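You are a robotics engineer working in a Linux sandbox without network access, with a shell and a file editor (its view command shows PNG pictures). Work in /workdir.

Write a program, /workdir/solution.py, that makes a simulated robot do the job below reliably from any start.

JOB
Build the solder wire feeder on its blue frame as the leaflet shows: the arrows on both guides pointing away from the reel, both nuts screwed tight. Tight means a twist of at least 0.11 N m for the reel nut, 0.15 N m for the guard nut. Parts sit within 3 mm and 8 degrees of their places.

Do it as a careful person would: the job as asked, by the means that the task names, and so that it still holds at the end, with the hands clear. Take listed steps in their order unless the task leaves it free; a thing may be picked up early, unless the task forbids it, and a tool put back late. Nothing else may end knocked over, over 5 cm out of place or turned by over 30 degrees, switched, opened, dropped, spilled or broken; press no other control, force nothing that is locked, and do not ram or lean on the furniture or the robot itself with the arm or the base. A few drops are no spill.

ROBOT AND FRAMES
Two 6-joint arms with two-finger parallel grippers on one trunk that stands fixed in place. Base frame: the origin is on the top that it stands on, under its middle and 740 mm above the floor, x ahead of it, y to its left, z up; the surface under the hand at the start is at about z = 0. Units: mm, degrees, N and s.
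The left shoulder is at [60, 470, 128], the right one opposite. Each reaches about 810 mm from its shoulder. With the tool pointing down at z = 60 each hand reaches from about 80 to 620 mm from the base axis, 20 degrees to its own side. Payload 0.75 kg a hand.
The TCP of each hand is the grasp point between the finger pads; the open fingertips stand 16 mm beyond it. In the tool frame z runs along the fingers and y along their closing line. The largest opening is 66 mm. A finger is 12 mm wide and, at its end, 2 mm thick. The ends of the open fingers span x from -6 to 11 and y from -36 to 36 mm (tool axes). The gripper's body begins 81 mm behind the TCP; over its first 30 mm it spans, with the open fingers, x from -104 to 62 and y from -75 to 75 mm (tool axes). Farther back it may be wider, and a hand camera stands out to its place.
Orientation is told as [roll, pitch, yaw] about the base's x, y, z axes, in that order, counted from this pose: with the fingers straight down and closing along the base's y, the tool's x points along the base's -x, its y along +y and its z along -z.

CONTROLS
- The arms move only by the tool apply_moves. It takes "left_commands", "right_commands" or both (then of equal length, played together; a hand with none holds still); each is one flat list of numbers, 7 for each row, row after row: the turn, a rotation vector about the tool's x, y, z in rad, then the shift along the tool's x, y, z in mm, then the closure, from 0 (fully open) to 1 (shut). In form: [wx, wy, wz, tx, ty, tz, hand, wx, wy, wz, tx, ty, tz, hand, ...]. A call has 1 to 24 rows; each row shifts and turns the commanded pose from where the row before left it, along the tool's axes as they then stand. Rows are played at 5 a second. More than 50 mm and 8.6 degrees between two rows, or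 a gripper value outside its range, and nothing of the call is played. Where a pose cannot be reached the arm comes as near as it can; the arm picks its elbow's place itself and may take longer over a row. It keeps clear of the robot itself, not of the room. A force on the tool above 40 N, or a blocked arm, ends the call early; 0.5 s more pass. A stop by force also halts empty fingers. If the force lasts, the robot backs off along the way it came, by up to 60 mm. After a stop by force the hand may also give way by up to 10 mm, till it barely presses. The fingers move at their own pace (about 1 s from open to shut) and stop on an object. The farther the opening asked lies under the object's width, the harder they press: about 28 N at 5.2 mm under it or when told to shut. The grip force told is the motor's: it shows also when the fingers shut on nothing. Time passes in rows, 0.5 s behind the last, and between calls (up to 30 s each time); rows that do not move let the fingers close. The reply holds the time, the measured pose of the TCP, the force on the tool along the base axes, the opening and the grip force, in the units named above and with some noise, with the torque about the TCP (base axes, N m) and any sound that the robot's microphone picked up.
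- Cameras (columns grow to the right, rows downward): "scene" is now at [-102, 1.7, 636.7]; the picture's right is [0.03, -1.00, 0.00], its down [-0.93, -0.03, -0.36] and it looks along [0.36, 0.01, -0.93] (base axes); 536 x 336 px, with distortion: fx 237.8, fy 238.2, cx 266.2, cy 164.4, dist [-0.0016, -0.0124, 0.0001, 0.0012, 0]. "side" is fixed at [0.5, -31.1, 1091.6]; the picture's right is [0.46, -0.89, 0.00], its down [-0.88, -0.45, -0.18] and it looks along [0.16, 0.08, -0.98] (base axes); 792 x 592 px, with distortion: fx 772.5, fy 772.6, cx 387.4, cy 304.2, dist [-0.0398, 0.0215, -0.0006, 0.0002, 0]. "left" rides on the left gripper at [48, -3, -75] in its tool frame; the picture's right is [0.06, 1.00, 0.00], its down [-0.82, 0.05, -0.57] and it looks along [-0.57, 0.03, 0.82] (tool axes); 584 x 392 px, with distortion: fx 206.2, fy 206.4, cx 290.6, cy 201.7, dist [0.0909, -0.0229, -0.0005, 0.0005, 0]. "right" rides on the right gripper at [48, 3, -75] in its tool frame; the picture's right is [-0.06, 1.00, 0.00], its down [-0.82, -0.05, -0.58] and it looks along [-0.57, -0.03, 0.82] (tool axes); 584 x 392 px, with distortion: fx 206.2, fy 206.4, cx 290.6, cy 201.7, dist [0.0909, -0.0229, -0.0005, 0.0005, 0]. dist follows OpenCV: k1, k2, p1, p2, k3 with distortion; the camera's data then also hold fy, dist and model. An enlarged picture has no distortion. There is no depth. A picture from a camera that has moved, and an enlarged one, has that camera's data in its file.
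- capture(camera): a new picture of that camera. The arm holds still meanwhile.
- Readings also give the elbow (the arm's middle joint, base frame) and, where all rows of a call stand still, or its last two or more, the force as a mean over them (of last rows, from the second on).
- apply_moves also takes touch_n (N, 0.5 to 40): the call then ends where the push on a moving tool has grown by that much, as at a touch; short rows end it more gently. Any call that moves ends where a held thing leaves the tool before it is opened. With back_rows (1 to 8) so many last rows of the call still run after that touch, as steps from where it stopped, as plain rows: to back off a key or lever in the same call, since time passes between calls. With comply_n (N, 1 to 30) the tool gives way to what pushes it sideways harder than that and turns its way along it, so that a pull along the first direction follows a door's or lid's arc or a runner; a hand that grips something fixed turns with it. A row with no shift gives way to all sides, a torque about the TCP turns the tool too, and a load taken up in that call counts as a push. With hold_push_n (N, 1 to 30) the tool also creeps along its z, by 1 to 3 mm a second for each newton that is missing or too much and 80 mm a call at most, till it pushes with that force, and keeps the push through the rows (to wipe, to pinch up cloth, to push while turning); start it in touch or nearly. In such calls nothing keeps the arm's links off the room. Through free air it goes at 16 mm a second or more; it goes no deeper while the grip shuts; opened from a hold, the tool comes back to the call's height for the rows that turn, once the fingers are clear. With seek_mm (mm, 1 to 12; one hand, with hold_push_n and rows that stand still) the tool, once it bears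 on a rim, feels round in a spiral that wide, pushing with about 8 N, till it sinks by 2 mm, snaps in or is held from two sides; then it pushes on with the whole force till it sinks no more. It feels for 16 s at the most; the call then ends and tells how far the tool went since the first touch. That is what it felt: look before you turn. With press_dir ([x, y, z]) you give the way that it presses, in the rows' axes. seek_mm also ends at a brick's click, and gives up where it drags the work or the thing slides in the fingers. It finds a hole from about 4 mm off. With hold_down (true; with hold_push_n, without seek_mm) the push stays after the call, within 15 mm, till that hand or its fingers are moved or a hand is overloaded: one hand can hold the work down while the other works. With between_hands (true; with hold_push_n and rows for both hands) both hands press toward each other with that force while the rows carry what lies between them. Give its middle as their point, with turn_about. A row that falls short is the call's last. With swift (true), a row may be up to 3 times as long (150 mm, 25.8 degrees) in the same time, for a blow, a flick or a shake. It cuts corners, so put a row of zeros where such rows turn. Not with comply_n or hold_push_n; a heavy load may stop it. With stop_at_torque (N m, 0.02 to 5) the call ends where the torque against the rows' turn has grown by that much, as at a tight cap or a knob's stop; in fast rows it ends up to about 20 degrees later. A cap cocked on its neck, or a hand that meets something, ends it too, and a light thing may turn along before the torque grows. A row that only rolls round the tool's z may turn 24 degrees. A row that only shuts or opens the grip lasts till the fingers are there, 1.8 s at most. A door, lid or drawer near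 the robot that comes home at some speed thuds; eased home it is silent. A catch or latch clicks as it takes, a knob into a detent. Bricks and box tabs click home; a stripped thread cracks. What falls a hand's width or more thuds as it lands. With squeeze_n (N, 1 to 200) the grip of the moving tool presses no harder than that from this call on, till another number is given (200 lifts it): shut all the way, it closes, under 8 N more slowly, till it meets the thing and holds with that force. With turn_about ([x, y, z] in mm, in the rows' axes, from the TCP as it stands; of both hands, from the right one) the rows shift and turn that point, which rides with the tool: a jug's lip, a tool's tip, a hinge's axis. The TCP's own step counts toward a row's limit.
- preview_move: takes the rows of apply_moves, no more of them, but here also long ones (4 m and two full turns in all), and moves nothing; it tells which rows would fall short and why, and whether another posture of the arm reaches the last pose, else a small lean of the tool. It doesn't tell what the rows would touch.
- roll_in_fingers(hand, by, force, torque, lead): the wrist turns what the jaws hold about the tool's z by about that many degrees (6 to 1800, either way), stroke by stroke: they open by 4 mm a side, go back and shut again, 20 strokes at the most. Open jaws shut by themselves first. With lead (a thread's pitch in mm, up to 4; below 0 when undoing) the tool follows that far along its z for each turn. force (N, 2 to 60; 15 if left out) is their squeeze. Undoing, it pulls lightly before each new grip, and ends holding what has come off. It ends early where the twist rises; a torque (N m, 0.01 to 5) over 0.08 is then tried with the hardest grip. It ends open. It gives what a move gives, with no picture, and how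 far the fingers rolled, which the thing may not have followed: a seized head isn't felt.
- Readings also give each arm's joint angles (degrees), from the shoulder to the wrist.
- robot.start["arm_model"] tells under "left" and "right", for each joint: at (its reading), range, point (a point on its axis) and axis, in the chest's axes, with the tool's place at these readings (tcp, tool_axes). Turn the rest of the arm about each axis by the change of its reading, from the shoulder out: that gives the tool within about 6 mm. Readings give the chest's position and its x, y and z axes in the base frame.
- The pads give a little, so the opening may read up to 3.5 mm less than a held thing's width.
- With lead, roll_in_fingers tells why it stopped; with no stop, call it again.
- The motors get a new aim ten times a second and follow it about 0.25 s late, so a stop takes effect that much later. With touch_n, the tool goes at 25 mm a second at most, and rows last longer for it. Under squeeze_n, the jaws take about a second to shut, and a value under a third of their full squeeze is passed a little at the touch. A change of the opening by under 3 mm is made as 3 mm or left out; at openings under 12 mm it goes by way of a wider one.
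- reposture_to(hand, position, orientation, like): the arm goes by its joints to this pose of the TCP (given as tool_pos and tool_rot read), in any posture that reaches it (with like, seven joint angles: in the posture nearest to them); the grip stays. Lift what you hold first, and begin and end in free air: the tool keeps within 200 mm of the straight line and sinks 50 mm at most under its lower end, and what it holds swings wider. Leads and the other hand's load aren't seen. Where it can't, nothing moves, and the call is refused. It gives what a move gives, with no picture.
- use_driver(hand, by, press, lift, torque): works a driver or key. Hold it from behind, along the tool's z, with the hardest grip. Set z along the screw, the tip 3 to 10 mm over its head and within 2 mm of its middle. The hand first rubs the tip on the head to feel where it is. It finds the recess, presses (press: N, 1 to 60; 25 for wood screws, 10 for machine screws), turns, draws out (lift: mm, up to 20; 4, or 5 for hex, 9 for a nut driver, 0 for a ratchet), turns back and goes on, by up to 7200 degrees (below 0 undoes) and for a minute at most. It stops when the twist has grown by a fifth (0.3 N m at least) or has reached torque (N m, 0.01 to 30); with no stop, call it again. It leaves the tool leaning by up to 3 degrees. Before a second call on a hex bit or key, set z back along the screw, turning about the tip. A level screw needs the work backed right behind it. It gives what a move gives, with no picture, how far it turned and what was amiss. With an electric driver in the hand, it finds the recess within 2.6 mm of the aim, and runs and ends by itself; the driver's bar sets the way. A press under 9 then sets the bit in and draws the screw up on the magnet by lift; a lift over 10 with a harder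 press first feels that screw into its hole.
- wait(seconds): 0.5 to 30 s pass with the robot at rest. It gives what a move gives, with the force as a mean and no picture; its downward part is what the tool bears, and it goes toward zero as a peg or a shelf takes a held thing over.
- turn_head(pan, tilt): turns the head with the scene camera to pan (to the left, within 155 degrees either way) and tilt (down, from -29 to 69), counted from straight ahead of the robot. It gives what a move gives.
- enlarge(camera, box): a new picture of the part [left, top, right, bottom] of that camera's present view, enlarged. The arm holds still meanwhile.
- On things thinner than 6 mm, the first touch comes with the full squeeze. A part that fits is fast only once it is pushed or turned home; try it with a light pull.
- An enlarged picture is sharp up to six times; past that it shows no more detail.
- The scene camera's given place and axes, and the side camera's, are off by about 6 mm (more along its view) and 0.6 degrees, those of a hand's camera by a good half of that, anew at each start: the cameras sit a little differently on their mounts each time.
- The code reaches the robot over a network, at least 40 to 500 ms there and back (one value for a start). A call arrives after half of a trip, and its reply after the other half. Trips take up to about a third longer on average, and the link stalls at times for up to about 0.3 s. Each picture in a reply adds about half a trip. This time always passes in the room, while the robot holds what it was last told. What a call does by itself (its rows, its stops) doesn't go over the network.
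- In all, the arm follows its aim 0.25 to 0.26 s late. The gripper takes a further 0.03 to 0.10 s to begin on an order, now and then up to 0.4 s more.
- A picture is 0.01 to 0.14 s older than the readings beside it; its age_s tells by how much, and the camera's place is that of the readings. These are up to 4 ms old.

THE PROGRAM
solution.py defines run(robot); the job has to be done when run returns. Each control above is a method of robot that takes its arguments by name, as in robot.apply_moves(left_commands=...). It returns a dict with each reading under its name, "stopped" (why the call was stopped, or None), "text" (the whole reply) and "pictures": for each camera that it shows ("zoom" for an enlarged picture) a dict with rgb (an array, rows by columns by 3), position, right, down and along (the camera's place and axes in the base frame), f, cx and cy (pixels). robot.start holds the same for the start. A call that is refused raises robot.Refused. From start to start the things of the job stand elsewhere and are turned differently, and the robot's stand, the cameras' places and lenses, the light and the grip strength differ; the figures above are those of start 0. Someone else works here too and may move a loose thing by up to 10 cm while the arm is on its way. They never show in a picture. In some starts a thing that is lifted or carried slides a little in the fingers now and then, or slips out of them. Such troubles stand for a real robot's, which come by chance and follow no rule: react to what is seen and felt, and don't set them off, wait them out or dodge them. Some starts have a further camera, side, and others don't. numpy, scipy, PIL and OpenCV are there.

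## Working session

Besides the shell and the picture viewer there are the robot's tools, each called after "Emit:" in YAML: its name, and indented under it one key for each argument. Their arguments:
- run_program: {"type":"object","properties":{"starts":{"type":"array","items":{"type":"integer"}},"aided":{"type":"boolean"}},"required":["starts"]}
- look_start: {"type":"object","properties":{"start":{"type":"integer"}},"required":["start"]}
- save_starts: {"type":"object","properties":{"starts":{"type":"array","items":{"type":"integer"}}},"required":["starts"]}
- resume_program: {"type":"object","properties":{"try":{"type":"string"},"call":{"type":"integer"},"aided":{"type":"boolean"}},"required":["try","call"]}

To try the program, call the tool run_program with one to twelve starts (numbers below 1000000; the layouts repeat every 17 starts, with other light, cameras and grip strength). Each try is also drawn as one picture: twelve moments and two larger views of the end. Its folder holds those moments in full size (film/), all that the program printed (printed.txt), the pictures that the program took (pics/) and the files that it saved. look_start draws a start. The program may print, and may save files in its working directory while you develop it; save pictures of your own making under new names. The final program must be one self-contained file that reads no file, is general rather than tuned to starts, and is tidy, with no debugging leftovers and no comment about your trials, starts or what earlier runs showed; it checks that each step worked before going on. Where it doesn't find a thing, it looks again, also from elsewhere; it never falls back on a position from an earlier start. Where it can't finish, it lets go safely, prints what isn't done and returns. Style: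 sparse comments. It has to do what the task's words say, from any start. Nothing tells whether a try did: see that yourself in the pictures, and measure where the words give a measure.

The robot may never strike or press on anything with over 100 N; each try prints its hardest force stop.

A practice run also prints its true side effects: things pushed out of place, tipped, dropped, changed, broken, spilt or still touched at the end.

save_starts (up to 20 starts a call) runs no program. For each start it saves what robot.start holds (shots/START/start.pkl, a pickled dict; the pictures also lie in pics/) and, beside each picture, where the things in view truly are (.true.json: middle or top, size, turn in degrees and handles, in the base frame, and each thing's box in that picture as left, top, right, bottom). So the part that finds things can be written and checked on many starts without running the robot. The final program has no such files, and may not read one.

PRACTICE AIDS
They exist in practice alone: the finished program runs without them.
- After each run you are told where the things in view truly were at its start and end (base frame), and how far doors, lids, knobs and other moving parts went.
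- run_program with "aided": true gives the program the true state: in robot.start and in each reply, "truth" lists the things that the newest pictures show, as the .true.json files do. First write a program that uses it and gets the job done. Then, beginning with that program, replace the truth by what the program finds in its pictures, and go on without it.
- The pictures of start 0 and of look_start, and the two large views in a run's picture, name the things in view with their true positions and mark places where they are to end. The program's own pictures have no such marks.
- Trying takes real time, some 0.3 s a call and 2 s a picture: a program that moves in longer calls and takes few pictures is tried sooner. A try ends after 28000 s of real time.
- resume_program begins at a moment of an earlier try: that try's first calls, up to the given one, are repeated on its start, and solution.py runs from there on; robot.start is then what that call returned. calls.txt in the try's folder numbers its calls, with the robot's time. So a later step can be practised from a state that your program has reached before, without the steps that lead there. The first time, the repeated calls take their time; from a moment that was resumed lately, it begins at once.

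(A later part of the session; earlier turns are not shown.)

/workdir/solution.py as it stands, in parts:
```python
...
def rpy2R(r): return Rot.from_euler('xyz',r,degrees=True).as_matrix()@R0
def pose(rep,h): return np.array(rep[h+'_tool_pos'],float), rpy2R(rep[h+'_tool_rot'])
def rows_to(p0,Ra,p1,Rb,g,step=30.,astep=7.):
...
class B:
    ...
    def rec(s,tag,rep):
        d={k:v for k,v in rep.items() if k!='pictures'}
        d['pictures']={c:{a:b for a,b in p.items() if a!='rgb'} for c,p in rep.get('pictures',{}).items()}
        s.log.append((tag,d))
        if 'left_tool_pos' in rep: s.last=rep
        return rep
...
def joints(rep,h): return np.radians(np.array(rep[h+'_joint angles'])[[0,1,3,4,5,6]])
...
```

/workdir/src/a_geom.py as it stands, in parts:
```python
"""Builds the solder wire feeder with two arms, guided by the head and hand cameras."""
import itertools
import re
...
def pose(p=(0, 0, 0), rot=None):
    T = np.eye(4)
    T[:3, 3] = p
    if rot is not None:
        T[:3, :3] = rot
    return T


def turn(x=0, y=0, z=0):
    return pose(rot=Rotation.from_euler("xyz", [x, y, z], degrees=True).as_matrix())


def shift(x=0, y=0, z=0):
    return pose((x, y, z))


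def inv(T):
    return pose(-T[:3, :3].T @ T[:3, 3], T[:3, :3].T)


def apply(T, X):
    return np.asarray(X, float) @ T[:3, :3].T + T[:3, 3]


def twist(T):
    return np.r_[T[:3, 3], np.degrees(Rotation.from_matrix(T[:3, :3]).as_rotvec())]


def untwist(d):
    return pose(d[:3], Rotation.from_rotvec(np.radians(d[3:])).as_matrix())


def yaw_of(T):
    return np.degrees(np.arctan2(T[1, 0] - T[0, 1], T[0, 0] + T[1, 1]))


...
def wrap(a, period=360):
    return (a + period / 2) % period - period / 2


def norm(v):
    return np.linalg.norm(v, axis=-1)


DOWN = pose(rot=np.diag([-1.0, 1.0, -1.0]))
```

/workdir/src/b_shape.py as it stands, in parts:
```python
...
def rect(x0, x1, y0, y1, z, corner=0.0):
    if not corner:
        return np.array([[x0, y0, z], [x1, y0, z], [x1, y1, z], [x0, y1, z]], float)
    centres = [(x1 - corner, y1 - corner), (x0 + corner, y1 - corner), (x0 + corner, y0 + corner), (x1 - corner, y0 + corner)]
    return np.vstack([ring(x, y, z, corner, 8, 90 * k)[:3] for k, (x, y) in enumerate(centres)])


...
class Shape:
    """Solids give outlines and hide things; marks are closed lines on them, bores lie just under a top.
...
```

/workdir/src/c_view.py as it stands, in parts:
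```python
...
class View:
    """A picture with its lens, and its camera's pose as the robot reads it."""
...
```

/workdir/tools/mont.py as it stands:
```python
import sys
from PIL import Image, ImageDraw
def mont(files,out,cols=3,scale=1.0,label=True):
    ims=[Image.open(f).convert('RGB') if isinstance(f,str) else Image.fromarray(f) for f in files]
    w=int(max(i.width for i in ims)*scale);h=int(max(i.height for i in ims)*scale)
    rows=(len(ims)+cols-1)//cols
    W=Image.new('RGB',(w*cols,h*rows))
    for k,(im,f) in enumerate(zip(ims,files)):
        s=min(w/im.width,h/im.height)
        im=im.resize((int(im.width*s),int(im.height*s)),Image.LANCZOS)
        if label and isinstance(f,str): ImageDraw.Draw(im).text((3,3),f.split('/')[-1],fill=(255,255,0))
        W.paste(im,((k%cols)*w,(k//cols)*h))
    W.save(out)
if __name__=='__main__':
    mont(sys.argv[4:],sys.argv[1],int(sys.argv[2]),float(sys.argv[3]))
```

View /tmp/a.png

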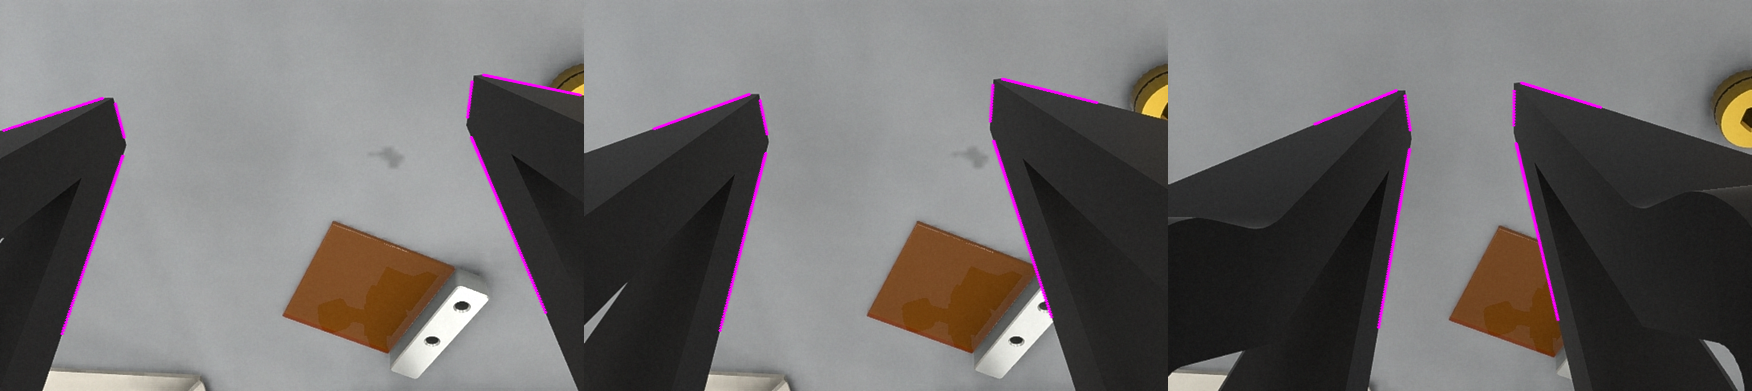

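```bash
cd /workdir; cat >> src/d_models.py <<'EOF'


# ---------------------------------------------------------------- the gripper, in its tool frame

TIP = 16.0


def finger_pair(points, gap):
    return [(np.asarray(points, float) + [0, gap / 2, 0]) * [1, side, 1] for side in (-1, 1)]


@functools.lru_cache(None)
def fingers(gap):
    sections = [rect(-2.5, 8.5, 0, 2, TIP), rect(-27, 26, 3, 24, -45), rect(-22, 22, 3, 24, -72)]
    return Shape([(f, 0) for f in finger_pair(np.vstack(sections), gap)])


def finger_outline(gap):
    lines = [[(11.63, 11.29, -4), (8.38, 1.41, 15.02)], [(6.5, 0.26, 16.97), (-0.58, 0.05, 16.2)],
             [(-3.03, 0.27, 13.52), (-15.33, 3.74, -20)]]
    return Shape([], [(f, 1) for line in lines for f in finger_pair(line, gap)])
EOF
sed -i 's/^import itertools/import functools\nimport itertools/' src/a_geom.py
cat > src/f_arm.py <<'EOF'


# ---------------------------------------------------------------- arms

JOINTS = [0, 1, 3, 4, 5, 6]
OPEN = 66.0


class Trouble(Exception):
    """A step did not work."""


class Chain:
    """An arm's six moving joints."""

    def __init__(self, start, hand):
        model, chest = start["arm_model"][hand], np.array(start["chest position"], float)
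        self.rest = np.array(model["at"])[JOINTS]
        self.limits = np.array(model["range"])[JOINTS]
        self.points = np.array(model["point"])[JOINTS] + chest
        self.axes = np.array(model["axis"])[JOINTS]
        self.axes /= norm(self.axes)[:, None]
        self.tool = pose(model["tcp"] + chest, Rotation.from_matrix(np.transpose(model["tool_axes"])).as_matrix())

    def walk(self, q):
        """The tool's pose, and each joint's point and axis."""
        T, points, axes = np.eye(4), [], []
        turns = Rotation.from_rotvec(self.axes * np.radians(q - self.rest)[:, None]).as_matrix()
        for point, axis, R in zip(self.points, self.axes, turns):
            points.append(apply(T, point))
            axes.append(T[:3, :3] @ axis)
            T = T @ pose(point - R @ point, R)
        return T @ self.tool, np.array(points), np.array(axes)

    def forward(self, q):
        return self.walk(q)[0]

    def inverse(self, goal, q):
        q = np.array(q, float)
        for _ in range(40):
            T, points, axes = self.walk(q)
            miss = np.r_[goal[:3, 3] - T[:3, 3], 3 * twist(goal @ inv(T))[3:]]
            if np.abs(miss).max() < 1e-3:
                break
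            J = np.vstack([np.radians(np.cross(axes, T[:3, 3] - points)).T, 3 * axes.T])
            step = np.linalg.solve(J.T @ J + 1e-3 * np.eye(6), J.T @ miss)
            q += step * min(1, 25 / np.abs(step).max())
        return q


class Arm:
    """One arm. Poses are true ones: the joints' offsets and the camera's mount are allowed for."""

    def __init__(self, robot, hand):
        self.robot, self.hand = robot, hand
        self.side = 1 if hand == "left" else -1
        self.chain = Chain(robot.start, hand)
        self.shoulder = self.chain.points[1]
        self.offsets = np.zeros(6)
        self.bias = np.zeros(6)
        self.friction = np.array([0.25, 0.5, 0.3, 0.12, 0.17, 0.3])
        self.way = np.zeros(6)
        self.closure = 0.0
        self.note(robot.start)
        self.aim = self.read
        self.given_mount = self.mount = inv(self.read) @ View(robot.start["pictures"][hand]).pose

    def note(self, reply):
        self.read = pose(reply[self.hand + "_tool_pos"]) @ turn(*reply[self.hand + "_tool_rot"]) @ DOWN
        self.q = self.chain.inverse(self.read, np.array(reply[self.hand + "_joint angles"])[JOINTS])
        self.gap = reply[self.hand + "_finger_gap"]
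        self.force = np.array(reply[self.hand + "_contact_force"], float)
        self.stopped, self.text = reply["stopped"], reply["text"]

    @property
    def tool(self):
        return self.chain.forward(self.q + self.offsets)

    def joints_for(self, goal, near=None):
        """Motor angles that put the tool at goal, or None if it is out of reach."""
        if near is None:
            dx, dy = goal[:2, 3] - self.shoulder[:2]
            swing = -self.side * np.degrees(np.arctan2(dy, dx))
            near = [swing, 15, 70, 0, 90, wrap(swing + self.side * yaw_of(goal @ DOWN))]
        q = self.chain.inverse(goal, near) - self.offsets
        within = np.all((q > self.chain.limits[:, 0] + 4) & (q < self.chain.limits[:, 1] - 4))
        return q if within and norm(self.chain.forward(q + self.offsets)[:3, 3] - goal[:3, 3]) < 0.1 else None

    def path(self, q0, q1, step=45.0):
        """Motor angles along a path that is straight in height, distance and bearing from the shoulder."""
        ends = [self.chain.forward(q + self.offsets) for q in (q0, q1)]
        a, b = (complex(*(T[:2, 3] - self.shoulder[:2])) for T in ends)
        swing = np.angle(b / a)
        length = norm(np.array([abs(b) - abs(a), swing * max(abs(a), abs(b)), ends[1][2, 3] - ends[0][2, 3]]))
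        change = q1 - q0
        angle = np.hypot(change[5] - change[0], norm(twist(ends[1] @ inv(ends[0]) @ turn(z=-yaw_of(ends[1] @ inv(ends[0]))))[3:]))
        out = []
        count = int(max(length / step, angle / 7.5)) + 1
        for t in np.arange(1, count + 1) / count:
            q = q0 + t * change + self.offsets
            T = self.chain.forward(q)
            at = (abs(a) + t * (abs(b) - abs(a))) * np.exp(1j * (np.angle(a) + t * swing))
            T[:3, 3] = [self.shoulder[0] + at.real, self.shoulder[1] + at.imag, ends[0][2, 3] * (1 - t) + ends[1][2, 3] * t]
            out.append(self.chain.inverse(T, q) - self.offsets)
        return out

    def play(self, aims, **options):
        """Sends commanded poses as rows; False if the call was stopped."""
        rows = []
        for aim in aims:
            d = twist(inv(self.aim) @ aim)
            count = int(max(norm(d[:3]) / 49.5, norm(d[3:]) / 8.5)) + 1
            for T in [self.aim @ untwist(d * k / count) for k in range(1, count + 1)]:
                d = twist(inv(self.aim) @ T)
                rows.append([*np.radians(d[3:]), *d[:3], self.closure])
                self.aim = T
        for k in range(0, len(rows), 24):
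            commands = {self.hand + "_commands": [float(x) for row in rows[k:k + 24] for x in row]}
            self.note(self.robot.apply_moves(**commands, **options))
            if self.stopped:
                self.aim, self.way = self.read, np.zeros(6)
                return False
        return True

    def follow(self, path, free=True, **options):
        """Runs along motor angles, each aimed past its goal by the joint's sag and friction."""
        aims, last, before = [], self.q, self.way
        command = self.chain.inverse(self.aim, self.q)
        for q in path:
            moving = np.abs(q - last) > 0.025
            self.way = np.where(moving, np.sign(q - last), self.way)
            command = np.where(moving, q + self.bias + self.friction * self.way, command)
            aims.append(self.chain.forward(command))
            last = np.where(moving, q, last)
        start = self.q
        done = self.play(aims, **options)
        if done and free:
            miss = np.where(last != start, last - self.q, 0).clip(-1.5, 1.5)
            turned = (before * self.way < 0) & (np.abs(last - start) < 3)
            share = np.where(turned, 0.3 * miss * self.way, 0)
            self.friction = np.clip(self.friction + share, 0.05, 1.2)
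            self.bias += miss - share * self.way
        return done

    def move(self, goal, step=45.0, free=True, **options):
        q = self.joints_for(goal, self.q + self.offsets)
        if q is None:
            raise Trouble(f"the {self.hand} arm can't reach")
        return self.follow(self.path(self.q, q, step), free, **options)

    def miss(self, goal):
        return twist(inv(goal) @ self.tool)

    def settle(self, goal, mm=0.4, height=1.0, tries=6):
        """Moves until the tool is within mm of goal sideways."""
        for _ in range(tries):
            if not self.move(goal):
                raise Trouble(f"the {self.hand} arm was stopped on its way")
            d = self.miss(goal @ np.eye(4))
            if norm(d[:2]) < mm and abs(d[2]) < height and norm(d[3:]) < 0.6 + mm:
                break

    def grip(self, gap, **options):
        self.closure = float(np.clip(1 - gap / OPEN, 0, 1))
        self.play([self.aim], **options)

    def sighted(self, picture):
        view = View(picture)
        view.joints = self.chain.inverse(view.pose @ inv(self.given_mount), self.q)
        view.tool = self.chain.forward(view.joints + self.offsets)
        view.pose = view.tool @ self.mount
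        view.gap = self.gap
        return view

    def look(self):
        return self.sighted(self.robot.capture(camera=self.hand)["pictures"][self.hand])
EOF
cat > exp/e7.py <<'EOF'
import pickle
def run(robot):
    log=[]
    arms=[Arm(robot,h) for h in ('left','right')]
    for a in arms:
        r=robot.reposture_to(hand=a.hand,position=[300,a.side*200,260],orientation=[0,0,0]); a.note(r); a.aim=shift(300,a.side*200,260)@DOWN
        print(r['text'][:100],r[a.hand+'_tool_pos'],r[a.hand+'_tool_rot'],r['time_s'])
        g=shift(220,a.side*480,320)@DOWN
        a.move(g); print('park',a.miss(g).round(1),a.bias.round(2))
    r=robot.turn_head(pan=0,tilt=69); print(list(r.get('pictures',{})))
    p=robot.capture(camera='scene')['pictures']['scene']; h,w=p['rgb'].shape[:2]
    for j in range(3):
        for i in range(3):
            robot.enlarge(camera='scene',box=[int(i*w/3),int(j*h/3),int((i+1)*w/3),int((j+1)*h/3)])
    rng=np.random.default_rng(1)
    for a in arms:
        for k in range(3):
            g=shift(rng.uniform(150,300),a.side*rng.uniform(0,200),170)@turn(z=rng.uniform(-100,40)*a.side)@DOWN
            q=a.joints_for(g); a.follow(a.path(a.q,q)); out=[a.miss(g)]
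            for dz in (-20,-30,-35,-37,-37,-37,-45,-60):
                if dz==-35: g=shift(*rng.normal(0,1,2),0)@g
                G=shift(z=dz)@g; q0=a.q; a.move(G); out.append(a.miss(G)); log.append((a.hand,k,dz,q0,a.joints_for(G,a.q),a.q,a.chain.inverse(a.aim,a.q),a.way.copy(),a.friction.copy(),a.miss(G)))
            print(a.hand[0],' '.join(f'{norm(o[:2]):.1f}/{o[2]:.1f}' for o in out))
            a.move(g)
        print(a.friction.round(2),a.bias.round(2))
        a.follow(a.path(a.q,a.joints_for(shift(220,a.side*480,320)@DOWN)))
    pickle.dump(log,open('log.pkl','wb'))
EOF
cat src/*.py exp/e7.py > solution.py
cat > /tmp/t10.py <<'EOF'
exec(open('/workdir/tools/dev.py').read())
class R: pass
r=R(); r.start=pickle.load(open('shots/0/start.pkl','rb'))
for h in ('left','right'):
    a=Arm(r,h); print(a.q,a.chain.limits.T,a.shoulder, a.chain.axes[0],a.chain.axes[5])
    for yaw in (0,90,-90,170):
        g=shift(250,a.side*50,60)@turn(z=yaw)@DOWN; q=a.joints_for(g); print(q)
        if q is None: continue
        t=time.time();P=a.path(a.q,q); Ts=[a.tool]+[a.chain.forward(x) for x in P]; d=np.array([twist(inv(x)@y) for x,y in zip(Ts,Ts[1:])]); print(len(P),norm(d[:,:3]).max(),norm(d[:,3:]).max(),time.time()-t)
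EOF
python3 /tmp/t10.py
```

```text
[52.13 18.09 65.4  -0.02 97.9  51.78] [[-175. -104.    2. -175. -105. -175.]
 [ 175.   70.  178.  175.  126.  175.]] [ 59.9 470.  128. ] [ 0.  0. -1.] [ 0.01 -0.02  1.  ]
[65.63 25.58 86.6   0.04 67.83 65.57]
5 40.33090167738658 0.28387673245376965 0.0034837722778320312
[ 65.65  25.55  86.66   0.02  67.75 155.6 ]
13 15.523082317356721 6.948836841915049 0.008492231369018555
[ 65.65  25.6   86.57  -0.02  67.87 -24.38]
12 16.81604930304732 7.47538988923273 0.007596731185913086
[  65.67   25.57   86.63   -0.04   67.78 -124.36]
26 7.763257794447034 7.296477423814996 0.016546249389648438
[52.02 16.16 68.23 -0.09 96.93 51.66] [[-175. -104.    2. -175. -105. -175.]
 [ 175.   70.  178.  175.  126.  175.]] [  59.9 -470.   128. ] [0. 0. 1.] [-0.01 -0.02 -1.  ]
[65.64 25.58 86.58  0.05 67.85 65.57]
5 40.641320266264444 0.2715140355889893 0.003340482711791992
[ 65.65  25.58  86.58  -0.02  67.88 -24.39]
12 16.950807005614834 7.477865630754938 0.0075991153717041016
[ 65.64  25.56  86.61   0.02  67.78 155.59]
13 15.64774827318069 6.951488982535063 0.008176803588867188
[  65.65   25.57   86.6    -0.04   67.82 -104.37]
23 8.846876089238352 7.379073182389585 0.014751911163330078
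```

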